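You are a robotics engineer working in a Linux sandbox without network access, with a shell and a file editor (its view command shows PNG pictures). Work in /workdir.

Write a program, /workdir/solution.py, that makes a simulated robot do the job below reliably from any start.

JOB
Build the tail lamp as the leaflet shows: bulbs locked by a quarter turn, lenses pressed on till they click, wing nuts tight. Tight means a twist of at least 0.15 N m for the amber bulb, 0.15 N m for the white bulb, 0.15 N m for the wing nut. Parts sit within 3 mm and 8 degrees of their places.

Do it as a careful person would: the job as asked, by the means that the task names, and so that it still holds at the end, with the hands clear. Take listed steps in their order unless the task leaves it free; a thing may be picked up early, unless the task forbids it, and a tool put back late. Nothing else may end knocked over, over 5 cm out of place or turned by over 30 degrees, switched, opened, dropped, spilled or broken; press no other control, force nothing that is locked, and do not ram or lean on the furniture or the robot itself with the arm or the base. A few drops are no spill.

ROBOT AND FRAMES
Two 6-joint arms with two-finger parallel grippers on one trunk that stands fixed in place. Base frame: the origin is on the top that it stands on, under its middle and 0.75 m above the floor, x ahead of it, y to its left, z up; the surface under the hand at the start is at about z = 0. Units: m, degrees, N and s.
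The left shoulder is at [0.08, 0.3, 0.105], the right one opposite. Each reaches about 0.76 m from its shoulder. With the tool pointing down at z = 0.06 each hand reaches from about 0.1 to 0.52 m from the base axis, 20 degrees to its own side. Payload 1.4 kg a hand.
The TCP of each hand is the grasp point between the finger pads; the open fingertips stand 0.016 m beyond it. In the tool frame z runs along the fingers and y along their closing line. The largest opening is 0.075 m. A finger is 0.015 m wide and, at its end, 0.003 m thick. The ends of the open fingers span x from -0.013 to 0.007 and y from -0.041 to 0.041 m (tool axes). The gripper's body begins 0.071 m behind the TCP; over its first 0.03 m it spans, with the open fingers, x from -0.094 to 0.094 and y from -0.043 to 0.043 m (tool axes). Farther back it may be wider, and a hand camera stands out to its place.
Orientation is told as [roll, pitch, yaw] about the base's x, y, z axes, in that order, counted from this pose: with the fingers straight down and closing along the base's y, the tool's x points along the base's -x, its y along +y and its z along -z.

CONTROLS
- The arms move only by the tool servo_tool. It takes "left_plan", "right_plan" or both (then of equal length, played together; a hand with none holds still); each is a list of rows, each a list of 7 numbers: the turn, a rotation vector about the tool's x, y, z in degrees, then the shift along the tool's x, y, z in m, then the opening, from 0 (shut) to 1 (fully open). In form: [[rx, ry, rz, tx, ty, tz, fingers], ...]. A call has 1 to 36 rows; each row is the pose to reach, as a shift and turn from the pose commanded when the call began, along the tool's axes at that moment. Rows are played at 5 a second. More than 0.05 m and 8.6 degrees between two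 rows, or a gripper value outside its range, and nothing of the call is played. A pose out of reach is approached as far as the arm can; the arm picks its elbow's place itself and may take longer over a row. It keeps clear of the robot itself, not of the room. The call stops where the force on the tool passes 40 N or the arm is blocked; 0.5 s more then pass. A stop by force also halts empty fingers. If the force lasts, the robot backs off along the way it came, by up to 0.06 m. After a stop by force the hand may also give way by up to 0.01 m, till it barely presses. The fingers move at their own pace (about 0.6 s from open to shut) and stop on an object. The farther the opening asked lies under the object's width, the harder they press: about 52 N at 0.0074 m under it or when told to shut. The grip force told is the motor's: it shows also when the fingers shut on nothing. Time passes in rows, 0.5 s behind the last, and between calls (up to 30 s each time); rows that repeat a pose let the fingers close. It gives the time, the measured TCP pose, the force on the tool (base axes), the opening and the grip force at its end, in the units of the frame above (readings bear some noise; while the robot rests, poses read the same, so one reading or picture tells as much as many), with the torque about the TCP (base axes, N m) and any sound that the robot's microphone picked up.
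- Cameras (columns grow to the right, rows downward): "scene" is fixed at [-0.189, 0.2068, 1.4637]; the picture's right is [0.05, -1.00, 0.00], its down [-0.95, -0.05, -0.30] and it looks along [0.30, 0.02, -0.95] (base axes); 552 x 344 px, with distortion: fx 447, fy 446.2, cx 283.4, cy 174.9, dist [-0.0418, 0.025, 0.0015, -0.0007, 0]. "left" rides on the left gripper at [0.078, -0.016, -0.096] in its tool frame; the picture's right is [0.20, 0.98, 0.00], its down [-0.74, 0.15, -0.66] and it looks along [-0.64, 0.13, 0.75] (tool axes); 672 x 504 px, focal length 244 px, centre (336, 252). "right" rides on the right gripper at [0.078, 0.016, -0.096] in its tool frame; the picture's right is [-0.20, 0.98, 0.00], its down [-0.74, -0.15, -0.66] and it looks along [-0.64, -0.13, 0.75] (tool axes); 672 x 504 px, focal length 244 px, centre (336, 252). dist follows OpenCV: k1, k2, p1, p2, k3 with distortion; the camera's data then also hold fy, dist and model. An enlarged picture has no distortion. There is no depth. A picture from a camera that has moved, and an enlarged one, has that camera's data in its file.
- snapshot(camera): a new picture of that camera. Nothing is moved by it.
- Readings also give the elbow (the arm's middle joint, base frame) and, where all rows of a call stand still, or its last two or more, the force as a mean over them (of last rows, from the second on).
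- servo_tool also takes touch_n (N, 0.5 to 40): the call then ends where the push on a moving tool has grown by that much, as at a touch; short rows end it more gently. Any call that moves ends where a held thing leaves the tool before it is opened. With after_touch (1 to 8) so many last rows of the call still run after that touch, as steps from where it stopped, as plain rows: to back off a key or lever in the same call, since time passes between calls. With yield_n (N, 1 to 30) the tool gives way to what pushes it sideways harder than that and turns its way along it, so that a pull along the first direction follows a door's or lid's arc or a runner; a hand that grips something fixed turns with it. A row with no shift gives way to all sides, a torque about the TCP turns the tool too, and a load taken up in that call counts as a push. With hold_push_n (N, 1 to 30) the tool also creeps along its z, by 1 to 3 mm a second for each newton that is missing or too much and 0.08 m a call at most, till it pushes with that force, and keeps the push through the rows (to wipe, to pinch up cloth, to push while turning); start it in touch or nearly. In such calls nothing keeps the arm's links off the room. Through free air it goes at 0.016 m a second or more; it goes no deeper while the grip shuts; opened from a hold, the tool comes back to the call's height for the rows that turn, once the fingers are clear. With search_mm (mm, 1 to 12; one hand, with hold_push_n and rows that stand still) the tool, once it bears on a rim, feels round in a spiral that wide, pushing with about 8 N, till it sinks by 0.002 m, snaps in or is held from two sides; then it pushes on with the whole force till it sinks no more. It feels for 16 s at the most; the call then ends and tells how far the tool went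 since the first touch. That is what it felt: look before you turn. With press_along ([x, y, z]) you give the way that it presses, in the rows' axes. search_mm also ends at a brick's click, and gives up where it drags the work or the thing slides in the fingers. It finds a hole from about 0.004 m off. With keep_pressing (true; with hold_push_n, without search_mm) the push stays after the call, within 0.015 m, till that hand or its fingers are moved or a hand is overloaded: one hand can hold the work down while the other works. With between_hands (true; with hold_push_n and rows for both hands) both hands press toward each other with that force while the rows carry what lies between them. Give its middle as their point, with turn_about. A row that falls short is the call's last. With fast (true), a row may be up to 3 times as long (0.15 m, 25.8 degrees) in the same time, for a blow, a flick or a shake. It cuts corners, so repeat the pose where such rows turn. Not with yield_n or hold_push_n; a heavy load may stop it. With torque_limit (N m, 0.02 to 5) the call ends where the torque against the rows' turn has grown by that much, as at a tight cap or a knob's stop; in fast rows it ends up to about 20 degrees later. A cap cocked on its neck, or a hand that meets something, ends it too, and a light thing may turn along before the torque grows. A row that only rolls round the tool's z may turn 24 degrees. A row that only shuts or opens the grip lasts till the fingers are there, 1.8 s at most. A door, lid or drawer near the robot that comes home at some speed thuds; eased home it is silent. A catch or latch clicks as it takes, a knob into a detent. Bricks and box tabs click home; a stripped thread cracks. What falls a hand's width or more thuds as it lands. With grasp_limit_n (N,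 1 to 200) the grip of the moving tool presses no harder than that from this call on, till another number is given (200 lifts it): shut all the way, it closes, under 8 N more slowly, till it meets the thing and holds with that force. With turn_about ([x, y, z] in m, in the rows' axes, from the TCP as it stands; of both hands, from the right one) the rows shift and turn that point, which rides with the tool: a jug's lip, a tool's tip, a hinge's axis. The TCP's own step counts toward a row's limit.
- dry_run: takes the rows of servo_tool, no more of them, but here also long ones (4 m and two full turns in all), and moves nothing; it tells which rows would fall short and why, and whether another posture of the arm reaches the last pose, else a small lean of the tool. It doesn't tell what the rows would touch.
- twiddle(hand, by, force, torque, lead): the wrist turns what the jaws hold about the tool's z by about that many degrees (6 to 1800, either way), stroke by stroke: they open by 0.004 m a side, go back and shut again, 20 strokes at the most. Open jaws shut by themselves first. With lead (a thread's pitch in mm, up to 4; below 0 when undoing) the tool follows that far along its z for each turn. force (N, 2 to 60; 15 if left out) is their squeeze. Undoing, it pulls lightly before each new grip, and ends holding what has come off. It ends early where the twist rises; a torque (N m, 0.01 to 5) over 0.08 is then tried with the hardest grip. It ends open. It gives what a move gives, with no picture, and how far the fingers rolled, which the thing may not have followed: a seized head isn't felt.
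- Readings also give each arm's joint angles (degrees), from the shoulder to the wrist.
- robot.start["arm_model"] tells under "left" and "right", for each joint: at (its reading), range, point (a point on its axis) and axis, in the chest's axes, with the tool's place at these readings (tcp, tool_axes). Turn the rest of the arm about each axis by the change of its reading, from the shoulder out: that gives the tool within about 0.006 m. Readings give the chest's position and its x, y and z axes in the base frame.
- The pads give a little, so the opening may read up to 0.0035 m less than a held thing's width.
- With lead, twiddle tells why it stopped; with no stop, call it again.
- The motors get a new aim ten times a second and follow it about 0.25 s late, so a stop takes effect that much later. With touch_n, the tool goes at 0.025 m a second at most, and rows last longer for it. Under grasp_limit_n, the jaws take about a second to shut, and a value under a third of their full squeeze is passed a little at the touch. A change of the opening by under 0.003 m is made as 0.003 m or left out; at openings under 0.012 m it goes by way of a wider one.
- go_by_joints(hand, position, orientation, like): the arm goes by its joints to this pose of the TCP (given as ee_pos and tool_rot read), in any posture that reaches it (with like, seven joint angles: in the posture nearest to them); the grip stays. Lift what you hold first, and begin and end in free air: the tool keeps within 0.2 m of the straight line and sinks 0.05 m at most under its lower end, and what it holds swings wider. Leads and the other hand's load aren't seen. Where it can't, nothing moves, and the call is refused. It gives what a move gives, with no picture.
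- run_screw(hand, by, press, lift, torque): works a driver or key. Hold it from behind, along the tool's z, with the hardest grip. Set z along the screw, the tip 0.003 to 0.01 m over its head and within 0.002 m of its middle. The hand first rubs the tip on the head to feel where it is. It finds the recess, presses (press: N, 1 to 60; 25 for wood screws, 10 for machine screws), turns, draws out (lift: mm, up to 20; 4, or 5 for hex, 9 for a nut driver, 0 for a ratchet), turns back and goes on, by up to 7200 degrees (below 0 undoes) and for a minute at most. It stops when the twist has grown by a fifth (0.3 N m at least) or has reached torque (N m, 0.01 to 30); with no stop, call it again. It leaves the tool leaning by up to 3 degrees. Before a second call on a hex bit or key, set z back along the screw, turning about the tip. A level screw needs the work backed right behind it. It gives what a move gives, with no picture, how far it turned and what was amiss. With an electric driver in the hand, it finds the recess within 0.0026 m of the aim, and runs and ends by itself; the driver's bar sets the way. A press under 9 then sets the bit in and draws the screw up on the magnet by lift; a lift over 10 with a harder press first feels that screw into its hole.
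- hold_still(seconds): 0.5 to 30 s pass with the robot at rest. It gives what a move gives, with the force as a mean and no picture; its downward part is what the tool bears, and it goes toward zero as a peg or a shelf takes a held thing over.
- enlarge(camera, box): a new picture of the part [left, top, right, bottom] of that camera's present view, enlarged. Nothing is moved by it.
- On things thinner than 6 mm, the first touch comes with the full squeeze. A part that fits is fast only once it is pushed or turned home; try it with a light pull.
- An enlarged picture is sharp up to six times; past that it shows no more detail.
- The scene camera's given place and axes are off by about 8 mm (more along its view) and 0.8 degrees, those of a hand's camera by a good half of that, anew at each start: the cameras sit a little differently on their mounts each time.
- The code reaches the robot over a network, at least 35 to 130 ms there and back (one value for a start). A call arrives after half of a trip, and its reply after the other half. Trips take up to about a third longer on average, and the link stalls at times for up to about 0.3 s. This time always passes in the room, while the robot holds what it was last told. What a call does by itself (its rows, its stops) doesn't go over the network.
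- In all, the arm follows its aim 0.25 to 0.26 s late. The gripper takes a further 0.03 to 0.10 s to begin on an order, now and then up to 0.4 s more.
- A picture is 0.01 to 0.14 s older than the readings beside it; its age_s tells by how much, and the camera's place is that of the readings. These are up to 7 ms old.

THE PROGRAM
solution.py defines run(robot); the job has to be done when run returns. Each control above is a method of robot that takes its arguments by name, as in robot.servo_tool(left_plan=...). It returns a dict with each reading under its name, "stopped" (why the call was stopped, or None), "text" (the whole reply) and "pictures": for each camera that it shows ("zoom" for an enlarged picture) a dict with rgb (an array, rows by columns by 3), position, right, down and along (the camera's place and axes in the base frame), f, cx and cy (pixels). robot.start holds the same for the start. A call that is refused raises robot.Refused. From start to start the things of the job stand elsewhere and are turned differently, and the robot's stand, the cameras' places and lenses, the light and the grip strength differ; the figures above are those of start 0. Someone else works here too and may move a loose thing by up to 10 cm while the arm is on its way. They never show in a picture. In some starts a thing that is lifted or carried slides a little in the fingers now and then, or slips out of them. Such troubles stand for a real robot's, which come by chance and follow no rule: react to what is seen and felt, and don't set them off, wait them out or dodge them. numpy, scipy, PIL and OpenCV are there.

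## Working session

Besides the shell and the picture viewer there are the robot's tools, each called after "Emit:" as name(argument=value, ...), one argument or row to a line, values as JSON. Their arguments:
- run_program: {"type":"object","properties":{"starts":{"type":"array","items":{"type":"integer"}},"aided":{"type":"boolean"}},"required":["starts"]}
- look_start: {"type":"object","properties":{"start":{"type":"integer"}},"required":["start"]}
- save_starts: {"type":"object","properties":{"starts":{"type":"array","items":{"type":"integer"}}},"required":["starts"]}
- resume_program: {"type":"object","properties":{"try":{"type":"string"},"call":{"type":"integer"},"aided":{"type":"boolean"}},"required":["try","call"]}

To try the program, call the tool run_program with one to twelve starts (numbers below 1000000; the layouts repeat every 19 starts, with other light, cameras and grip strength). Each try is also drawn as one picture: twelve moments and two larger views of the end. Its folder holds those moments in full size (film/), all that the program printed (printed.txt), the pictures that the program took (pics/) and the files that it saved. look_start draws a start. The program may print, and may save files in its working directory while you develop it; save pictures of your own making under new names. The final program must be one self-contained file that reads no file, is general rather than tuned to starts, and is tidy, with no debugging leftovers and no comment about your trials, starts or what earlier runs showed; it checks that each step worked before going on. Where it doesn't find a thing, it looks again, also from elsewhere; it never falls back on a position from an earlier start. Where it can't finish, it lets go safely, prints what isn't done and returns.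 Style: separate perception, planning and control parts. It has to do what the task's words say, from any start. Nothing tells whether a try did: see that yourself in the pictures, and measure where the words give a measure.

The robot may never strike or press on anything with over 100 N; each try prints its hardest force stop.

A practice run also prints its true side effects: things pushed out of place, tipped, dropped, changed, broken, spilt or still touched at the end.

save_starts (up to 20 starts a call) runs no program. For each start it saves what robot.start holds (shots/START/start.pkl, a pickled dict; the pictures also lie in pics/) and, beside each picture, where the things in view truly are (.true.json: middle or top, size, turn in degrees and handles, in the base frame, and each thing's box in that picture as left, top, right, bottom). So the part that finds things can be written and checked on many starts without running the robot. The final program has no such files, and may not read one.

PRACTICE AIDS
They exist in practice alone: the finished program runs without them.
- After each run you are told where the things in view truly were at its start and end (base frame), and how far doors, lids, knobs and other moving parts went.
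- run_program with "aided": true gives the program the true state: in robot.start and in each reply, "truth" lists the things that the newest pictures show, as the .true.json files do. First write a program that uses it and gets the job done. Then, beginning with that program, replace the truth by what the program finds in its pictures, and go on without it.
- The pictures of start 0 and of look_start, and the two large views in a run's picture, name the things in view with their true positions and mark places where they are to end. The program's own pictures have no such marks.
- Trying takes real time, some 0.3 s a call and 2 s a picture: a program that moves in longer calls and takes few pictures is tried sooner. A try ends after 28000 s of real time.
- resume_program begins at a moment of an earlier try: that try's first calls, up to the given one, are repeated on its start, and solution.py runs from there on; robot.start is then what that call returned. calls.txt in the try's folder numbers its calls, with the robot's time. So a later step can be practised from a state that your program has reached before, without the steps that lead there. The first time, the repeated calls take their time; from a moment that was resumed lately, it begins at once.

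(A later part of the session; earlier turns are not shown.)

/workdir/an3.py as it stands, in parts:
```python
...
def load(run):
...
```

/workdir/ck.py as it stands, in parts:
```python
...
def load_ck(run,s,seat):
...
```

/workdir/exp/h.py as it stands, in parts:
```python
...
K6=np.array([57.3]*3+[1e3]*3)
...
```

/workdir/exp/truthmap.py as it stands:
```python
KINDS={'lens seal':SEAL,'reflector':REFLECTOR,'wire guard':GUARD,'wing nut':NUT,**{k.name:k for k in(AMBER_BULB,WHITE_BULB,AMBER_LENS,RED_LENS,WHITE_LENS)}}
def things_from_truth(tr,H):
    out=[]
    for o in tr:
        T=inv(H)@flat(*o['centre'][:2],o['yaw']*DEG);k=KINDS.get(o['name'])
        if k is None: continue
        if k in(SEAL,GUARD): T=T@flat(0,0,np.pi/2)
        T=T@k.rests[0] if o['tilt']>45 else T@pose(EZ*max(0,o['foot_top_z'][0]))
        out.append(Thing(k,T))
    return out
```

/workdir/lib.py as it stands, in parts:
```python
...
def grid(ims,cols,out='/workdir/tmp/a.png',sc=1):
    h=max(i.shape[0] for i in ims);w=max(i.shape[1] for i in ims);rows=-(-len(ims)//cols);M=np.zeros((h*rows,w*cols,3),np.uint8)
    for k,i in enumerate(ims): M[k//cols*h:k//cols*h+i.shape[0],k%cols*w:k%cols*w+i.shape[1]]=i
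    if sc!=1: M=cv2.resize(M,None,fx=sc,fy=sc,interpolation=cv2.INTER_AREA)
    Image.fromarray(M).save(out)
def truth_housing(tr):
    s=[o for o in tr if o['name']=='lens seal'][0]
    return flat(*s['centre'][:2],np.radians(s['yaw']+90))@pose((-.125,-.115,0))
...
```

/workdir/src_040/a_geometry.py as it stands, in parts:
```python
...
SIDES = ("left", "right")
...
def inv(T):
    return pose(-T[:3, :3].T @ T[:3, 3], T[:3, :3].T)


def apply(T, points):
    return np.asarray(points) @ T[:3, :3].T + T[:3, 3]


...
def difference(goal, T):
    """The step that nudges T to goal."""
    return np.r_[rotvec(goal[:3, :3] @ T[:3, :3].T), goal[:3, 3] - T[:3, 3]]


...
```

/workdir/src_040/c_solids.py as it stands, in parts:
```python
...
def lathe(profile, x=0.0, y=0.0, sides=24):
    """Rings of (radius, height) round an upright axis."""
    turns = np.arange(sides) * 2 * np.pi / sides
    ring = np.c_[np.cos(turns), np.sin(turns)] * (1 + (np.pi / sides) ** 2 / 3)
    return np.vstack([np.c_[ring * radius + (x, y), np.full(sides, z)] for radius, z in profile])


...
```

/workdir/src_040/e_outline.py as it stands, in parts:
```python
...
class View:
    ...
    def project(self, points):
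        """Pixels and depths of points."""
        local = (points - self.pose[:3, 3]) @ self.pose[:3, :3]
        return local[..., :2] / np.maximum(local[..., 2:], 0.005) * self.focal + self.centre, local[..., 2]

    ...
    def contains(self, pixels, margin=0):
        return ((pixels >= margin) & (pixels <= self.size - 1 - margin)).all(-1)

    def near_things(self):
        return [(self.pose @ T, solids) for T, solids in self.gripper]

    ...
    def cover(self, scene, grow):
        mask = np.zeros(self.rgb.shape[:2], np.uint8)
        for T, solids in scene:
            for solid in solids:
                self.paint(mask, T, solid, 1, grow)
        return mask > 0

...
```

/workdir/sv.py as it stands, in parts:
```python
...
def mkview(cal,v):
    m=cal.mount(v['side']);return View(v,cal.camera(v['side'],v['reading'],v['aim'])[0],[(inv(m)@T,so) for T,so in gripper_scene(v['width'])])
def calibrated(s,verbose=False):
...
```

View /workdir/tmp/a.png

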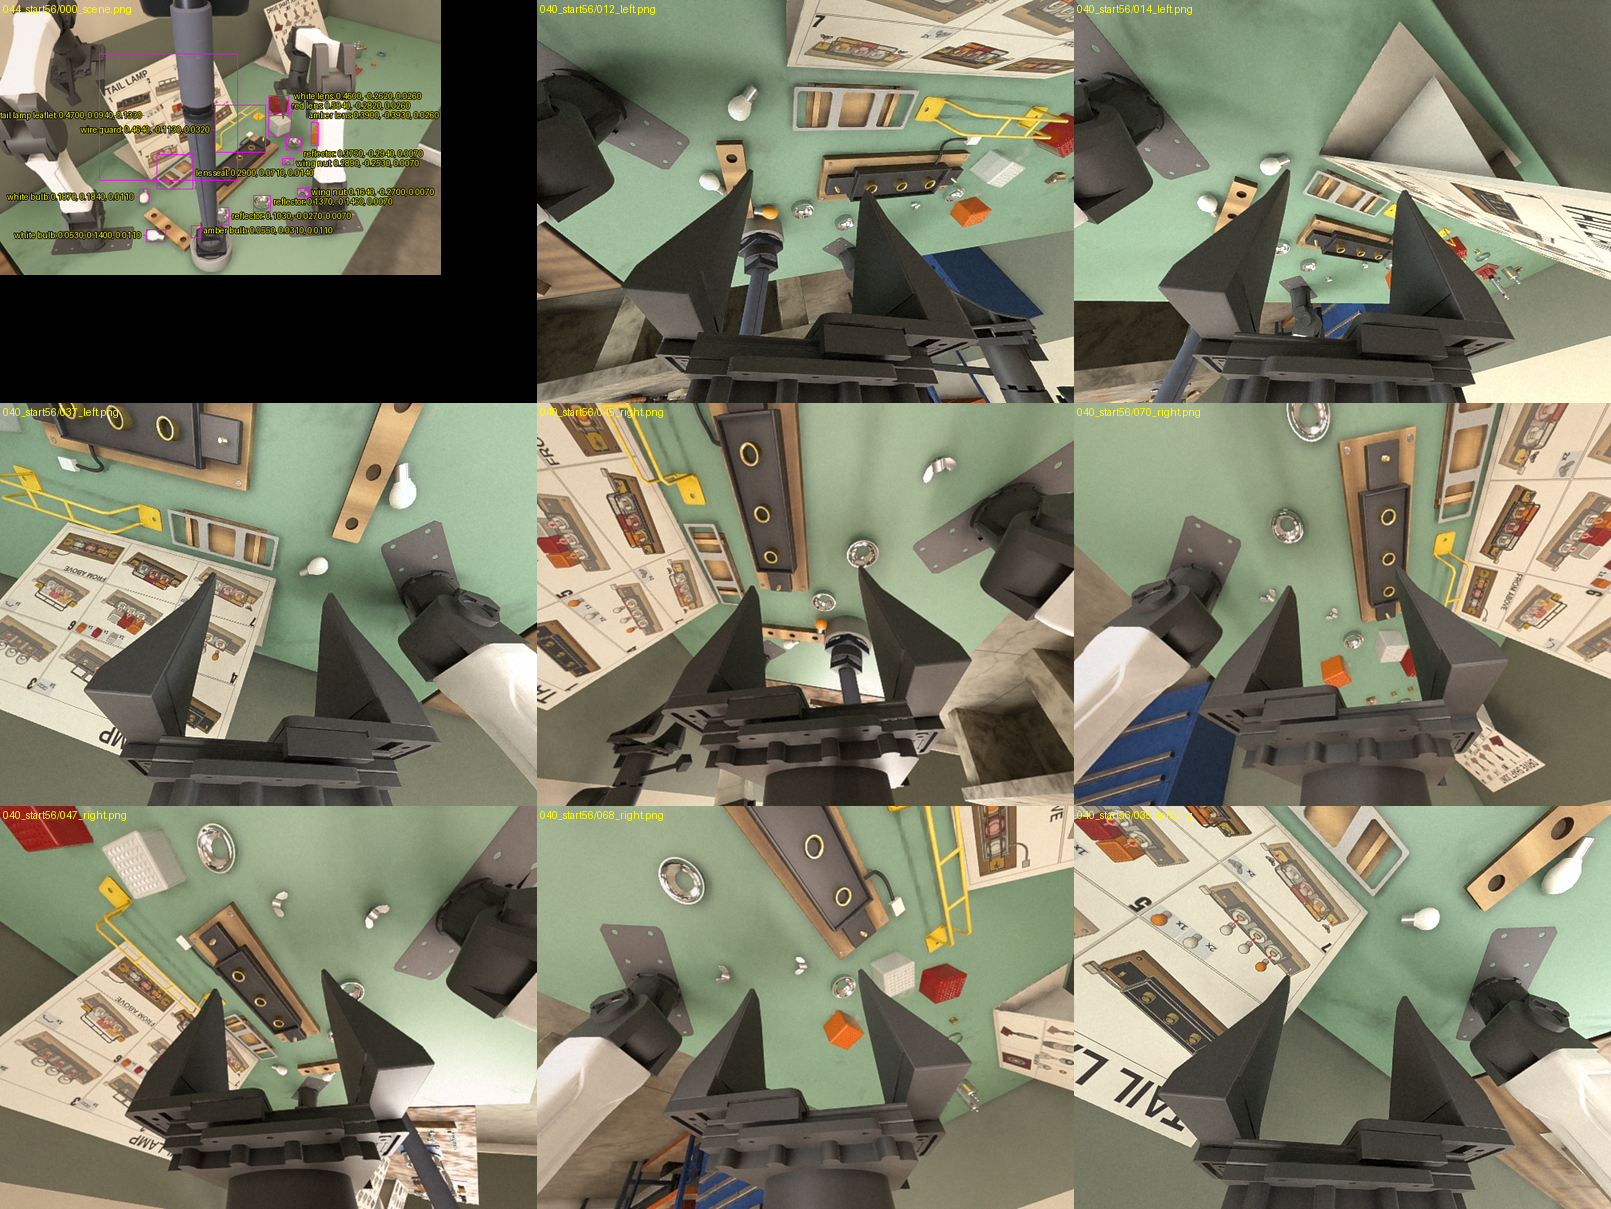

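```bash
cd /workdir && ls runs/040_start57 | grep -v '^r0' | head -30; ls runs/040_start57/pics | head; ls shots | tr '\n' ' '; cat sv.py; cat runs/040_start56/calls.txt | head -5; cat t52.py | head -40
```

```text
calls.txt
ck_0084_seat0.bin
ck_0129_seat1.bin
ck_0163_seat2.bin
ck_0192_seat3.bin
ck_0220_seat4.bin
ck_0314_seat5.bin
ck_0378_seat6.bin
ck_0435_seat7.bin
ck_0474_seat8.bin
ck_0505_seat9.bin
ck_0540_seat10.bin
ck_0586_seat11.bin
ck_0816_seat12.bin
film
film.png
out.txt
pics
printed.txt
r1007.jpg
r1008.jpg
r1020.jpg
r1021.jpg
r1032.jpg
r1033.jpg
r1044.jpg
r1045.jpg
r1056.jpg
r1057.jpg
r1070.jpg
000_left.json
000_left.png
000_right.json
000_right.png
000_scene.json
000_scene.png
001_left.json
001_left.png
002_right.json
002_right.png
0 1 10 11 12 13 14 15 16 17 2 3 4 5 6 7 8 9 from lib import *
exec(open('/workdir/exp/truthmap.py').read())
FEET={"left": np.array((0.06, 0.3, 0)), "right": np.array((0.06, -0.3, 0))}
def survey(s):
    d=pickle.load(open(sorted(glob.glob(f'/workdir/runs/*_start{s}/survey.pkl'))[-1],'rb'))
    for v in d['views']: v['rgb']=cv2.imdecode(v['jpg'],1)
    th={}
    for o in d['truth']+[o for v in d['views'] for o in v['truth']]: th[(o['name'],tuple(o['centre']))]=o
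    d['truth']=list(th.values());return d
def mkview(cal,v):
    m=cal.mount(v['side']);return View(v,cal.camera(v['side'],v['reading'],v['aim'])[0],[(inv(m)@T,so) for T,so in gripper_scene(v['width'])])
def calibrated(s,verbose=False):
    d=survey(s);cal=Calibration(FEET);H=truth_housing(d['truth']);cal.start_from(inv(H));cal.fingertips=d['tips'];cal.solve()
    def seen(v):
        w=mkview(cal,v);return len(Outline(w,np.eye(4),HOUSING,[],5).points)
    for v in sorted(d['views'],key=seen,reverse=True):
        if seen(v)<60: continue
        w=mkview(cal,v);f=fit_outline([w],np.eye(4),HOUSING,[],1.3*cal.doubt(v['side'],v['reading'],v['aim']),w.pose[:3,3])
        if verbose: print(v['side'],f.count,round(f.score,2),f.step*K6)
        if f.score>.45 and f.count*f.score>50: cal.add_sighting(v['side'],v['reading'],v['aim'],inv(f.pose)@w.pose,f.information)
    return d,cal,H
ALL=[0,20,2,22,23,24,6,26,27,9,29,30,12,13,33,34,35,36]
class Stance:
    def __init__(s,cal,side,reading): s.joints=cal.true_joints(side,reading,reading);s.foot=cal.foot(side)
def robot_scene(cal,v):
    o=SIDES[1-SIDES.index(v['side'])]
    b=[p.placed(cal.base) for p in ROBOT_BLOCKS]+[p.placed(cal.foot(k)) for k in SIDES for p in FOOT_BLOCKS]+arm_blocks(Stance(cal,o,v['other']))+arm_blocks(Stance(cal,v['side'],v['reading']))[:1]
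    return [(np.eye(4),[p.solid() for p in b])]
def sights(d,cal):
    V=[mkview(cal,v) for v in d['views']];ref={k:table_shade([w for w,v in zip(V,d['views']) if v['side']==k]) for k in SIDES}
    return [Sight(w,ref[v['side']],robot_scene(cal,v)) for w,v in zip(V,d['views'])]
PAL=np.array([(60,150,60),(30,30,30),(140,140,160),(255,255,255),(170,120,70),(255,120,0),(255,255,0),(220,0,0),(0,0,255)],np.float32)
1 0.1 s snapshot
2 0.5 s snapshot
3 1.3 s go_by_joints
4 3.6 s servo_tool
5 4.4 s go_by_joints
from t50 import *
from scipy.optimize import least_squares
def parts(X):
    c,r,p,a=balls(X);sh=np.linspace(0,1,7)[:,None]
    fore=p[:,2:3]+sh*(p[:,3:4]-p[:,2:3])
    extra=np.concatenate([fore,p[:,4:5],p[:,4:5]+.045*a[:,4:5]],1)
    own=np.array([Space.leeway(type('S',(),dict(guarded=guarded_balls('left' if x[6]>0 else 'right',x[7]),offset=0,ride=staticmethod(Space.ride)))(),x[None,:6])[0] for x in X])
    oth=block(0.016, 0.086, -0.05, 0.046).distance(np.concatenate([c,extra],1)-X[:,None,8:11]*(1,-1,1))
    return np.concatenate([c,extra],1),r,own,oth
def dists(x,P):
    c,r,own,oth=P;R=np.c_[r,np.tile(np.r_[[x[7]]*6,x[8],x[9],x[10]],(len(r),1))]
    A=np.array([x[2],0,x[3]]);U=unit(np.array([x[4],0,1]));s=np.maximum((c-A)@U,0)
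    mast=norm(c-A-s[...,None]*U)-x[5]
    foot=post(x[0],-.05,x[1],x=x[6]).distance(c)
    return np.stack([mast,foot,oth],-1)-R[...,None]
PB,PO=parts(B),parts(OK);keep=PB[2]>.012;print(keep.sum());PB=tuple(v[keep] for v in PB)
x=np.array([.03,.05,0,.05,-.3,.01,0,.06,.06,.06,.06]);x0=x.copy()
for tau in(.003,.0005):
    def f(x):
        sm=lambda d:(lambda m:m-tau*np.log(np.exp(-(d-m[:,None,None])/tau).sum((1,2))))(d.min((1,2)))
        return np.r_[sm(dists(x,PB))/.003,np.minimum(sm(dists(x,PO)),0)/.003,(x-x0)/.1]
    x=least_squares(f,x,loss='soft_l1',max_nfev=40).x;d=dists(x,PB);r=d.min((1,2))
    print(tau,np.percentile(r,[0,1,5,25,50,75,95,99,100])*1e3)
print(x*1e3);k=d.reshape(len(d),-1).argmin(1);print(np.bincount(k,minlength=d[0].size).reshape(d[0].shape).T)
Bk=B[keep]
for j in np.argsort(-r)[:14]: print(np.round(Bk[j,:6]/DEG),Bk[j,6:8],round(r[j]*1e3,1),k[j]//3,k[j]%3,np.round((chain(Bk[j,:6])[0][:3,3]+Bk[j,8:])*1e3))
```

Emit:
save_starts(
  starts=[56,57,60,61,62,64,65,67,68,69],
)

```text
shots/56: start.pkl, pics/000_scene.true.json, pics/000_right.true.json, pics/000_left.true.json
shots/57: start.pkl, pics/000_scene.true.json, pics/000_right.true.json, pics/000_left.true.json
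shots/60: start.pkl, pics/000_scene.true.json, pics/000_right.true.json, pics/000_left.true.json
shots/61: start.pkl, pics/000_scene.true.json, pics/000_right.true.json, pics/000_left.true.json
shots/62: start.pkl, pics/000_scene.true.json, pics/000_right.true.json, pics/000_left.true.json
shots/64: start.pkl, pics/000_scene.true.json, pics/000_right.true.json, pics/000_left.true.json
shots/65: start.pkl, pics/000_scene.true.json, pics/000_right.true.json, pics/000_left.true.json
shots/67: start.pkl, pics/000_scene.true.json, pics/000_right.true.json, pics/000_left.true.json
shots/68: start.pkl, pics/000_scene.true.json, pics/000_right.true.json, pics/000_left.true.json
shots/69: start.pkl, pics/000_scene.true.json, pics/000_right.true.json, pics/000_left.true.json
```

```bash
cd /workdir && cat exp/truthmap.py; cat > t62.py <<'E'
from ck import *
import json
for s in (56,57,60,61,62,64,65,67,68,69):
    tr=[o for f in glob.glob(f'shots/{s}/pics/*.true.json') for o in (lambda d:d if isinstance(d,list) else d.get('things',d))(json.load(open(f)))]
    H=truth_housing(tr)
    out=[]
    for seat in (0,4,11):
        try: cal,bench,arms,pl=load_ck('040',s,seat)
        except IndexError: continue
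        # where the true base lies in my base frame
        out.append(np.round(difference(inv(H),cal.base)[2:5]*K6[2:5],1))
    print(s,*out)
E
python3 t62.py
```

```text
KINDS={'lens seal':SEAL,'reflector':REFLECTOR,'wire guard':GUARD,'wing nut':NUT,**{k.name:k for k in(AMBER_BULB,WHITE_BULB,AMBER_LENS,RED_LENS,WHITE_LENS)}}
def things_from_truth(tr,H):
    out=[]
    for o in tr:
        T=inv(H)@flat(*o['centre'][:2],o['yaw']*DEG);k=KINDS.get(o['name'])
        if k is None: continue
        if k in(SEAL,GUARD): T=T@flat(0,0,np.pi/2)
        T=T@k.rests[0] if o['tilt']>45 else T@pose(EZ*max(0,o['foot_top_z'][0]))
        out.append(Thing(k,T))
    return out
56 [-0.3 -8.8 10.3]
57 [ 0.4  4.3 -2.1] [ 0.4  4.  -2.4] [ 0.5  4.  -2.7]
60 [-0.   1.7  0.9] [-0.1  1.8  1.7] [-0.1  1.5  1.2]
61 [ 0.1 -0.2 -3.5] [ 0.  -0.  -4.6] [ 0.1 -0.5 -5.5]
62 [  1.6  10.8 -21.1] [  1.6  10.9 -21.5] [  1.7  10.8 -22.1]
64 [  0.7 -14.1  -1. ] [  0.7 -14.2  -0.9] [  0.7 -14.2  -1.3]
65 [ 1.  -4.6 -0.2] [ 0.9 -5.   0.9]
67 [-0.6  6.7  1.7] [-0.7  6.6  2.1] [-0.7  6.5  1.8]
68 [ 0.2 -5.9 -0.2] [ 0.2 -5.9 -0.1] [ 0.1 -7.1 -0.5]
69 [ -0.8 -11.1   0.8] [ -0.8 -11.1   0.4] [ -0.9 -11.6   0.4]
```

```bash
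cd /workdir && cat lib.py; sed -n 1,70p src/e_outline.py
```

```text
import glob,pickle,json,time,sys
for _f in sorted(glob.glob('/workdir/src/*.py')): exec(compile(open(_f).read(),_f,'exec'))
from dev import start,truth,loadpic
from PIL import Image
np.set_printoptions(precision=2,suppress=True,linewidth=170)
K6=np.array([57.3]*3+[1e3]*3)
def draw(view,T,solids,scene=(),sc=1.5,reach=4,im=None):
    if im is None: im=cv2.resize(view.rgb.astype(np.uint8),None,fx=sc,fy=sc,interpolation=cv2.INTER_CUBIC)
    o=Outline(view,T,solids,scene,4)
    if len(o.points):
        d,w=o.edges(reach)
        for p,e,t in zip(o.pixels,d,w):
            q=(p+.5)*sc-.5
            cv2.circle(im,(int(q[0]*4),int(q[1]*4)),4,(0,0,255) if t>.3 and abs(e)<1.5 else (255,0,0),-1,shift=2)
    return im
def grid(ims,cols,out='/workdir/tmp/a.png',sc=1):
    h=max(i.shape[0] for i in ims);w=max(i.shape[1] for i in ims);rows=-(-len(ims)//cols);M=np.zeros((h*rows,w*cols,3),np.uint8)
    for k,i in enumerate(ims): M[k//cols*h:k//cols*h+i.shape[0],k%cols*w:k%cols*w+i.shape[1]]=i
    if sc!=1: M=cv2.resize(M,None,fx=sc,fy=sc,interpolation=cv2.INTER_AREA)
    Image.fromarray(M).save(out)
def truth_housing(tr):
    s=[o for o in tr if o['name']=='lens seal'][0]
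    return flat(*s['centre'][:2],np.radians(s['yaw']+90))@pose((-.125,-.115,0))
def scatter(x,y,c,title='',size=(500,400)):
    im=np.full((size[1],size[0],3),255,np.uint8);x,y,c=map(np.asarray,(x,y,c))
    def ax(v,n):
        lo,hi=v.min(),v.max();st=10**np.floor(np.log10((hi-lo)/2.5));st*=5 if (hi-lo)/st>15 else 2 if (hi-lo)/st>8 else 1
        return (lambda u:(35+(u-lo)/(hi-lo)*(n-50))),np.arange(np.ceil(lo/st)*st,hi,st)
    fx,tx=ax(x,size[0]);fy,ty=ax(y,size[1]);H=size[1]
    for t in tx: cv2.line(im,(int(fx(t)),0),(int(fx(t)),H),(220,)*3);cv2.putText(im,f'{t:g}',(int(fx(t))-10,H-5),0,.4,0)
    for t in ty: cv2.line(im,(0,H-int(fy(t))),(size[0],H-int(fy(t))),(220,)*3);cv2.putText(im,f'{t:g}',(0,H-int(fy(t))),0,.4,0)
    col=cv2.applyColorMap(np.uint8((c-c.min())/(np.ptp(c)+1e-9)*255)[:,None],cv2.COLORMAP_JET)[:,0,::-1]
    for a,b,k in zip(fx(x),fy(y),col): cv2.circle(im,(int(a),H-int(b)),2,k.tolist(),-1)
    cv2.putText(im,f'{title} [{c.min():.3g},{c.max():.3g}]',(40,14),0,.45,0);return im


# ======================================================================================
# Perception: fitting the outlines of solids to pictures
# ======================================================================================

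def shade(rgb):
    """Colour measures whose differences hardly depend on exposure or colour cast."""
    log = np.log(np.asarray(rgb, np.float32) + 12)
    return np.stack([2 * (log[..., 0] - log[..., 1]), log[..., 2] - log[..., 1], 0.35 * log[..., 1]], -1)


SHADES = shade(list(COLOURS.values()))
MODEL_ERROR = 0.05 * MM


class View:
    """A picture, the pose of its camera (x right, y down, z along) and the gripper's solids in it."""

    def __init__(self, picture, camera, gripper=()):
        self.rgb = np.asarray(picture["rgb"], np.uint8)
        self.focal = picture["f"]
        self.centre = np.array([picture["cx"], picture["cy"]], float) - 0.5
        self.size = np.array(self.rgb.shape[1::-1])
        self.pose = camera
        self.gripper = gripper

    def project(self, points):
        """Pixels and depths of points."""
        local = (points - self.pose[:3, 3]) @ self.pose[:3, :3]
        return local[..., :2] / np.maximum(local[..., 2:], 0.005) * self.focal + self.centre, local[..., 2]

    def rays(self, pixels):
        """Directions of pixels, scaled to a depth of one."""
        slope = (np.asarray(pixels, float) - self.centre) / self.focal
        return slope @ self.pose[:3, :2].T + self.pose[:3, 2]

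    def on_level(self, pixels, height=0.0):
        rays = self.rays(pixels)
        return self.pose[:3, 3] + rays * ((height - self.pose[2, 3]) / np.minimum(rays[..., 2:], -1e-3))

    def contains(self, pixels, margin=0):
        return ((pixels >= margin) & (pixels <= self.size - 1 - margin)).all(-1)

    def near_things(self):
        return [(self.pose @ T, solids) for T, solids in self.gripper]

    def cast(self, pixels, scene):
        """Depth, material and place in the scene's list of what each pixel shows first."""
        rays, origin = self.rays(pixels), self.pose[:3, 3]
        down = rays[:, 2] < -0.05
        depth = np.where(down, -origin[2] / np.minimum(rays[:, 2], -0.05), 10.0)
        material = np.where(down, MATERIAL["table"], MATERIAL["unknown"])
        owner = np.full(len(rays), -1)
        square = (rays * rays).sum(1)
        for index, (T, solids) in enumerate(scene):
            start, local = (origin - T[:3, 3]) @ T[:3, :3], rays @ T[:3, :3]
            for solid in solids:
                to = solid.centre - start
                near = np.flatnonzero(to @ to - (local @ to) ** 2 / square < solid.radius ** 2)
                if len(near):
                    found = solid.depth_along(start, local[near])
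                    first = found < depth[near] + (owner[near] < 0) * 0.02
                    hit = near[first]
                    depth[hit], material[hit], owner[hit] = found[first], solid.material, index
        return depth, material, owner

    def in_front(self, points):
        """Points that span what lies in front of the camera of the hull of the given ones."""
        depth = self.project(points)[1] - 0.015
```

```bash
cd /workdir && sed -n 70,270p src/e_outline.py; cat src/h_charts.py
```

```text
        depth = self.project(points)[1] - 0.015
        front, behind = depth > 0, depth <= 0
        share = depth[front, None] / (depth[front, None] - depth[behind])
        cuts = points[front, None] + share[..., None] * (points[behind] - points[front, None])
        return np.vstack([points[front], cuts.reshape(-1, 3)])

    def paint(self, image, T, solid, value, grow):
        """Writes a value into the pixels that a solid covers, and some more round them."""
        pixels = self.project(self.in_front(apply(T, solid.points)))[0]
        if len(pixels):
            hull = np.round(cv2.convexHull(pixels.astype(np.float32))).astype(np.int32)
            cv2.fillConvexPoly(image, hull, value)
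            cv2.polylines(image, [hull], True, value, 2 * grow - 1)

    def cover(self, scene, grow):
        mask = np.zeros(self.rgb.shape[:2], np.uint8)
        for T, solids in scene:
            for solid in solids:
                self.paint(mask, T, solid, 1, grow)
        return mask > 0

    def sample(self, pixels):
        at = np.float32(pixels)
        return np.float32(cv2.remap(self.rgb, at[..., 0], at[..., 1], cv2.INTER_LINEAR, borderMode=cv2.BORDER_REPLICATE))


class Outline:
    """Points on the visible outline of a body, with the change of colour expected across each."""

    MARGIN = 1.5

    def __init__(self, view, T, solids, scene, spacing):
        self.view = view
        pieces = [self.round_solid(view, T, solid, index, spacing) for index, solid in enumerate(solids)
                  if solid.traced]
        table = np.vstack([np.zeros((0, 10))] + pieces)
        table = table[view.contains(table[:, 3:5], 4)]
        everything = [(T, solids)] + list(scene) + view.near_things()
        across = self.MARGIN * table[:, 5:7]
        depth, material, owner = (found.reshape(2, -1) for found in view.cast(
            np.vstack([table[:, 3:5] - across, table[:, 3:5] + across]), everything))
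        contrast = SHADES[material[1]] - SHADES[material[0]]
        rim = np.array([isinstance(solid, Rim) for solid in solids])[table[:, 9].astype(int)]
        silhouette = ((owner[0] == 0) & (material[0] == table[:, 8]) & (depth[0] > table[:, 7] - 0.012)
                      & (depth[1] > table[:, 7] + np.where(owner[1] == 0, 0.0025, -0.004))
                      & ((norm(contrast) > 0.15) | np.isin(material[1], VARIED)))
        unhidden = ((owner == 0) & np.isin(material, VARIED)) | (depth > table[:, 7] - 0.004)
        keep = np.where(rim, unhidden.all(0), silhouette)
        table, contrast = table[keep], contrast[keep]
        self.points, self.pixels, self.normals, self.depths = table[:, :3], table[:, 3:5], table[:, 5:7], table[:, 7]
        self.change = (contrast / np.maximum(norm(contrast), 0.15)[:, None] ** 2).astype(np.float32)
        self.varied = (rim | np.isin(material, VARIED).any(0))[keep]

    @staticmethod
    def round_solid(view, T, solid, index, spacing):
        """Rows of point, pixel, normal, depth, material and index along the outline of one solid."""
        points = apply(T, solid.points) if isinstance(solid, Rim) else view.in_front(apply(T, solid.points))
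        pixels, depth = view.project(points)
        if not len(points) or depth.min() < 0.01 or (pixels.max(0) < 0).any() or (pixels.min(0) > view.size).any():
            return np.zeros((0, 10))
        start = cv2.convexHull(pixels.astype(np.float32), returnPoints=False)[:, 0]
        end = np.roll(start, -1)
        edge = pixels[end] - pixels[start]
        length = np.maximum(norm(edge), 1e-6)
        run = np.r_[0, np.cumsum(length)]
        along = np.arange(spacing / 2, run[-1], spacing)
        on = np.searchsorted(run, along) - 1
        if isinstance(solid, Rim):
            shown = ((solid.faces @ T[:3, :3].T * unit(view.pose[:3, 3] - points)).sum(1) > 0.05)[start[on]]
            along, on = along[shown], on[shown]
        a, b, share = start[on], end[on], (along - run[on]) / length[on]
        at = pixels[a] + share[:, None] * edge[on]
        share = share * depth[a] / (share * depth[a] + (1 - share) * depth[b])
        return np.c_[points[a] + share[:, None] * (points[b] - points[a]), at,
                     edge[on][:, ::-1] * (1, -1) / length[on, None], depth[a] + share * (depth[b] - depth[a]),
                     np.tile((solid.material, index), (len(on), 1))]

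    def pull(self):
        """Pixels that each point moves outward per metre that it is shifted along x, y and z."""
        view = self.view
        inward = -(self.normals * (self.pixels - view.centre)).sum(1) / view.focal
        return np.c_[self.normals, inward] @ view.pose[:3, :3].T * (view.focal / self.depths)[:, None]

    def jacobian(self, pivot):
        pull = self.pull()
        return np.c_[np.cross(self.points - pivot, pull), pull]

    def profiles(self, reach):
        """Across each point: how well the colour changes as expected, and how sharp an edge there is.

        Beside metal, print or something unknown, any edge will do.
        """
        width = 2 * reach + 1
        steps = np.arange(-reach - 2, reach + 3)
        pixels = self.pixels[:, None] + steps[None, :, None] * self.normals[:, None]
        along = 1.5 * self.normals[:, None, ::-1] * (1, -1)
        rgb = sum(self.view.sample(pixels + k * along) for k in (-1, 0, 1)) / 3

        def rise(values):
            return (values[:, 3:3 + width] - values[:, 1:1 + width] + values[:, 4:] - values[:, :width]) / 2

        match = np.where(self.varied[:, None], (norm(rise(np.log(rgb + 12))) - 0.06) / 0.4,
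                         rise(np.einsum("nsc,nc->ns", shade(rgb), self.change)))
        return np.clip(match, 0, 1), norm(rgb[:, 3:3 + width] - rgb[:, 1:1 + width])

    def edges(self, reach):
        """How far outside each point the picture has its edge, and how far that edge can be trusted."""
        match, sharp = self.profiles(reach)
        steps, rows = np.arange(-reach, reach + 1), np.arange(len(match))
        best = np.clip((match * np.sqrt(sharp) * np.exp(-0.5 * (steps / reach) ** 2)).argmax(1), 2, 2 * reach - 2)
        best += np.stack([sharp[rows, best + k] for k in (-1, 0, 1)], 1).argmax(1) - 1
        before, peak, after = (sharp[rows, best + k] for k in (-1, 0, 1))
        between = np.clip(0.5 * (before - after) / np.minimum(before - 2 * peak + after, -1e-3), -1, 1)
        found = match[rows, best]
        return steps[best] + between, np.clip(2.5 * found, 0, 1) * (found > 0.15)


@dataclass
class Fit:
    """A fitted pose, the step that led to it and what the pictures tell about that step."""
    pose: np.ndarray
    step: np.ndarray
    information: np.ndarray = field(default_factory=lambda: np.zeros((6, 6)))
    count: int = 0
    score: float = 0.0


def coarse_shift(match, jacobian, reach, spread, random):
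    """The parameters that lay the outline on most matching edges, by a narrowing random search."""
    mean, covariance = np.zeros(jacobian.shape[1]), np.eye(jacobian.shape[1]) * spread ** 2
    rows = np.arange(len(match))
    for draws, blur in ((1200, 4), (300, 3), (300, 2), (300, 1.5), (300, 1), (300, 1)):
        soft = cv2.GaussianBlur(match, (0, 0), sigmaX=blur * reach / 30 + 0.3, sigmaY=1e-3)
        soft = np.pad(soft, ((0, 0), (1, 1)))
        trials = random.multivariate_normal(mean, covariance, draws)
        trials[0] = mean
        at = np.clip(np.round(trials @ jacobian.T).astype(int) + reach + 1, 0, 2 * reach + 2)
        best = trials[np.argsort(-soft[rows, at].sum(1))[:25]]
        mean, covariance = best.mean(0), np.atleast_2d(np.cov(best.T)) * 1.5 + np.eye(len(mean)) * spread ** 2 * 1e-4
    return best[0]


def freedom(turn, shift, axes=np.eye(3)):
    """The steps (6 x n) that a fit may take: how far it may turn about and shift along the given axes."""
    sizes = np.r_[np.broadcast_to(turn, 3), np.broadcast_to(shift, 3)]
    return (np.kron(np.eye(2), axes) * sizes)[:, sizes > 0]


def fit_outline(views, T, solids, scene, steps, pivot=None, reaches=None, tries=3):
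    """Moves a body from the pose T, within the given steps about the pivot, till its outline fits the views."""
    best = None
    for seed in range(tries):
        fit = fit_once(views, T, solids, scene, steps, pivot, reaches, np.random.default_rng(seed))
        best = fit if best is None or fit.score > best.score else best
        if best.score > 0.75:
            break
    return best


def fit_once(views, T, solids, scene, steps, pivot, reaches, random):
    pivot = T[:3, 3] if pivot is None else pivot
    x = np.zeros(steps.shape[1])

    def moved():
        return nudged(pose(pivot), steps @ x) @ pose(-pivot) @ T

    def trace(spacing):
        return [outline for outline in (Outline(view, moved(), solids, scene, spacing) for view in views)
                if len(outline.points)]

    if reaches is None:
        doubt = np.hstack([1] + [norm(outline.jacobian(pivot) @ steps) for outline in trace(12)])
        widest = min(2.5 * np.percentile(doubt, 80), 80)
        reaches = [int(widest / 2 ** k) for k in range(4) if widest / 2 ** k >= 9] + [6, 4, 4]
    for reach in reaches:
        outlines = trace(7 if reach > 8 else 4)
        if sum(len(outline.points) for outline in outlines) < 8:
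            return Fit(moved(), steps @ x)
        full = np.vstack([outline.jacobian(pivot + (steps @ x)[3:]) for outline in outlines])
        J = full @ steps
        if reach > 8:
            match = np.vstack([outline.profiles(reach)[0] / (1 + outline.varied[:, None]) for outline in outlines])
            match = match.astype(np.float32)
            x += coarse_shift(match, J, reach, reach / reaches[0], random)
            continue
        offset, trust = np.hstack([outline.edges(reach) for outline in outlines])
        swell = np.hstack([0.2 + MODEL_ERROR * outline.view.focal / outline.depths for outline in outlines])
        J, full, change = np.c_[J, swell], np.c_[full, swell], np.zeros(len(x) + 1)
        for scale in (2.5, 1.5, 1.0, 1.0):
            weight = trust / (1 + ((offset - J @ change) / scale) ** 2) ** 2 / np.sqrt(1 + len(trust) / 20)
            change = np.linalg.solve((J.T * weight) @ J + np.eye(len(change)), (J.T * weight) @ offset - np.r_[x, 0])
        x += change[:-1]
    good = (trust > 0.3) & (np.abs(offset - J @ change) < 1.5)
    known = (full.T * weight) @ full
    known = known[:6, :6] - np.outer(known[6, :6], known[6, :6]) / (known[6, 6] + 1)
    return Fit(moved(), steps @ x, known, len(good), good.mean())


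# ======================================================================================
# Perception: finding things by their colours in wide pictures
# ======================================================================================

# Each tint's shade against the table's: the mean and the spread of the three measures, and how unusual it is.
TINTS = {
    "table": ((0, 0, -0.03), (0.07, 0.04, 0.12), 0.0), "dark": ((0.41, 0.12, -0.3), (0.12, 0.06, 0.1), 0.5),
    "grey": ((0.32, 0.1, -0.04), (0.09, 0.05, 0.07), 0.5), "white": ((0.29, 0.12, 0.1), (0.08, 0.06, 0.04), 0.5),
    "wood": ((0.69, -0.15, -0.08), (0.1, 0.08, 0.1), 0.5), "amber": ((1.3, -0.7, -0.1), (0.3, 0.3, 0.12), 1.5),
    "yellow": ((0.52, -0.75, 0.05), (0.12, 0.2, 0.08), 1.5), "red": ((2.4, 0, -0.38), (0.55, 0.1, 0.12), 1.5),
    "other": ((0, 0, 0), (9, 9, 9), 7.0),
}
# How much each tint speaks for a material.
SUPPORT = {
    "table": {"table": 1}, "dark": {"dark": 1}, "brass": {"dark": 1, "wood": 1, "yellow": 1}, "wood": {"wood": 1},
    "yellow": {"yellow": 1}, "amber": {"amber": 1, "yellow": 0.5, "wood": 0.2}, "red": {"red": 1},
    "white": {"white": 1, "grey": 0.5}, "rubber": {"grey": 1, "white": 0.7},
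    "steel": {"grey": 1, "white": 1, "dark": 0.6}, "frosted": {"grey": 1, "white": 1},
    "paper": {"white": 1, "grey": 1, "wood": 0.6, "dark": 0.6, "amber": 0.6, "yellow": 0.6, "red": 0.6},
}
SUPPORT = np.array([[SUPPORT.get(material, {}).get(tint, 0) for tint in TINTS] for material in COLOURS], np.float32)


def table_shade(views):
    """The shade of the table in one camera's pictures: the commonest greenish one below it."""
    shades = np.vstack([shade(view.rgb[::8, ::8])[steepness(view)[::8, ::8] > 0.6] for view in views])
    green = shades[(shades[:, 0] < -0.02) & (shades[:, 1] < -0.08) & (shades[:, 2] > 1.65)]
    return np.median(green if len(green) > 100 else shades, 0)


def steepness(view):
    """For each pixel, the sine of the angle by which it looks down."""
    x, y = ((np.arange(size, dtype=np.float32) - centre) / view.focal for size, centre in zip(view.size, view.centre))
    right, down, along = view.pose[2, :3].astype(np.float32)
    return -(right * x + down * y[:, None] + along) / np.sqrt(1 + x ** 2 + y[:, None] ** 2)


class Sight:
    """A wide picture as tints, with the weight of each pixel and the height below which known things hide it."""

    def __init__(self, view, table, robot):
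        self.view = view
        offset = shade(cv2.GaussianBlur(np.float32(view.rgb), (3, 3), 0.6)) - table
        misfit = [(((offset - np.float32(mean)) / np.float32(spread)) ** 2).sum(-1) / 2 + unusual
                  for mean, spread, unusual in TINTS.values()]
        self.tints = np.argmin(misfit, 0).astype(np.uint8)
        self.weight = np.float32(steepness(view) - 0.35).clip(0) * ~view.cover(robot + view.near_things(), 6)
        self.unexplained = self.hidden = None

    def merit(self, T, solids, scene):
        """How much of a body's outline the picture shows well."""
        columns, rows = np.round(Outline(self.view, T, solids, scene, 4).pixels).astype(int).T
        return self.weight[rows, columns].sum()

    def explain(self, scene):
        """Lets what known things account for pass as bare table."""
        self.unexplained, self.hidden = self.tints.copy(), np.full(self.tints.shape, -1, np.float32)
        solids = [(apply(T, solid.points)[:, 2].max(), T, solid) for T, some in scene for solid in some if solid.radius]
        accounted = np.zeros(self.tints.shape, np.uint8)
        for top, T, solid in sorted(solids, key=lambda entry: entry[0]):
            self.view.paint(self.hidden, T, solid, top, 3)
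            self.view.paint(accounted, T, solid, solid.material, 3)
        self.unexplained[SUPPORT[accounted, self.tints] > 0.4] = 0

    def lay_on(self, origin, cell, shape):
        """Tints and weights on a level grid."""
        view = self.view
        lens = np.array([(view.focal, 0, view.centre[0]), (0, view.focal, view.centre[1]), (0, 0, 1)])
        mapping = lens @ view.pose[:3, :3].T @ np.c_[EY * cell, EX * cell, origin - view.pose[:3, 3]]
        tints, weight, hidden = (cv2.warpPerspective(image, mapping, shape[::-1],
                                                     flags=cv2.INTER_NEAREST | cv2.WARP_INVERSE_MAP)
                                 for image in (self.unexplained, self.weight, self.hidden))
        return tints, weight * (hidden < origin[2] + 0.002)


def pattern(T, solids, cell, count=200):
    """Points on the lower part of a body as seen from above, and round it: x, y, z, material and weight."""
    points = np.vstack([apply(T, solid.points) for solid in solids])
    margin = 4 * cell
    xs, ys = (np.arange(low - margin, high + margin, cell / 2) for low, high in zip(points.min(0), points.max(0)[:2]))
    grid = np.stack(np.meshgrid(xs, ys, indexing="ij"), -1)
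    eye = EZ * 20
    rays = (np.c_[grid.reshape(-1, 2), np.zeros(grid[..., 0].size)] - eye) @ T[:3, :3]
    solids = [solid for solid in solids if solid.radius]
    depths = np.array([solid.depth_along(apply(inv(T), eye), rays) for solid in solids]).reshape(-1, *grid.shape[:2])
    materials = np.array([solid.material for solid in solids])[depths.argmin(0)]
    heights = eye[2] * (1 - depths.min(0))
    inside = np.isfinite(heights)
    away, nearest = distance_transform_edt(~inside, cell / 2, return_indices=True)
    table = np.dstack([grid, heights[tuple(nearest)], materials[tuple(nearest)]])
    low = table[..., 2] < 0.07
    rows, random = [], np.random.default_rng(0)
    for where, sign in ((inside, 1), ((away > 1.2 * cell) & (away < margin), -1)):
        chosen = random.permutation(table[where & low])[:count]
        rows.append(np.c_[chosen, np.full(len(chosen), sign / len(chosen))])
    return np.vstack(rows)


class Chart:
    """What some sights show of a stretch of the table: at each height, the share of each tint in each cell."""

    def __init__(self, sights, scene, corners, cell, margin=0.0):
        self.sights, self.cell, self.layers = sights, cell, {}
        self.low = np.min(corners, 0) - margin
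        self.shape = tuple(np.ceil((np.max(corners, 0) + margin - self.low) / cell).astype(int) + 1)
        self.within = np.zeros(self.shape, np.uint8)
        cv2.fillConvexPoly(self.within, np.round((corners - self.low)[:, ::-1] / cell).astype(np.int32), 1)
        for sight in sights:
            sight.explain(scene)

    def layer(self, height):
        if height not in self.layers:
            votes = np.zeros((len(TINTS), self.shape[0] * self.shape[1]), np.float32)
            for sight in self.sights:
                tints, weight = sight.lay_on(np.r_[self.low, height], self.cell, self.shape)
                votes[tints.ravel(), np.arange(tints.size)] += weight.ravel()
            self.layers[height] = (votes / (votes.sum(0) + 0.02)).reshape(-1, *self.shape)
        return self.layers[height]

    def table_top(self):
        """The corners of the table, as far as it was seen."""
        bare = cv2.erode((self.layer(0.0)[0] > 0.6).astype(np.uint8) * self.within, np.ones((5, 5), np.uint8))
        cells = np.argwhere(bare)
        if len(cells) < 100:
            raise Trouble("the table was not seen")
        return self.low + self.cell * cells[ConvexHull(cells, qhull_options="QJ").vertices]

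    def support(self, height, material, inside):
        """How much speaks for a material in each cell; round a thing, how much speaks against its ending there."""
        tints = SUPPORT[material] if inside else (SUPPORT[material] + 1 - SUPPORT[MATERIAL["table"]]) / 2
        return np.tensordot(tints, self.layer(height), 1)

    def match(self, solids, rest, yaws):
        """How well a body matches at best, in the given rest and turned by one of the yaws, and its pose there."""
        points = pattern(rest, solids, self.cell)
        pad, level = int(norm(points[:, :2]).max() / self.cell) + 2, 2 * self.cell
        keys = [(round(z / level) * level, int(material), weight > 0) for z, material, weight in points[:, 2:]]
        support = {key: np.pad(self.support(*key), pad) for key in set(keys)}
        best = (-1.0, rest)
        for yaw in yaws:
            total = self.within.astype(np.float32) * 2 - 2
            cells = np.round(apply(flat(0, 0, yaw), points[:, :3])[:, :2] / self.cell).astype(int) + pad
            for (i, j), key, weight in zip(cells, keys, points[:, 4]):
                cv2.scaleAdd(support[key][i:i + self.shape[0], j:j + self.shape[1]], weight, total, total)
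            if total.max() > best[0]:
                at = self.low + self.cell * np.array(np.unravel_index(total.argmax(), self.shape))
                best = (float(total.max()), flat(*at, yaw) @ rest)
        return best

    def find(self, kind):
        """The best match of a kind in any of its rests."""
        matches = []
        for rest in kind.rests:
            period = kind.period(rest)
            yaws = np.linspace(0, period, int(period * (kind.reach + 0.01) / (2 * self.cell)) + 1, endpoint=False)
            matches.append(self.match(kind.front or kind.looks(rest), rest, yaws))
        return max(matches, key=lambda match: match[0])
```

```bash
cd /workdir && cat > t63.py <<'E'
from sv import *
ims=[]
for s in (0,9,12,13,26,33):
    d,cal,H=calibrated(s);print(s,np.round(difference(inv(H),cal.base)[2:5]*K6[2:5],1))
    for side in SIDES:
        best=None
        for v in d['views']:
            if v['side']!=side: continue
            w=mkview(cal,v);P=apply(cal.base,[(0,0,0),(0,0,.05),(.04,0,0),(-.04,0,.1),(0,.04,0),(0,-.04,0)]);p,z=w.project(P)
            if (z<.05).any() or not w.contains(p,10).all(): continue
            cov=w.cover(w.near_things(),3);pp=np.round(p).astype(int)
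            sc=(~cov[pp[:,1],pp[:,0]]).sum()-z[0]
            if best is None or sc>best[0]: best=(sc,w,p[1])
        if not best: continue
        _,w,c=best;k=5;c=np.clip(np.round(c).astype(int),45,w.size-46);lo=c-40
        im=cv2.resize(w.rgb[lo[1]:lo[1]+80,lo[0]:lo[0]+80],None,fx=k,fy=k,interpolation=cv2.INTER_CUBIC)
        for B,col in((inv(H),(255,0,0)),(cal.base,(0,0,255))):
            for z in(0,.04):
                for p in w.project(apply(B,lathe([(.04,z)],sides=40)))[0]: cv2.circle(im,tuple(np.round((p-lo+.5)*k).astype(int).tolist()),1,col,-1)
        ims.append(im)
grid(ims,4)
E
python3 t63.py
```

```text
0 [-0.2  1.  -2.5]
9 [ 0.7 -7.4 -1.9]
12 [ -0.8 -10.7   0.9]
13 [ 0.4 -6.3  2.9]
26 [  0.7 -13.8  -1.2]
33 [ 0.3 -6.8 -0.7]
```

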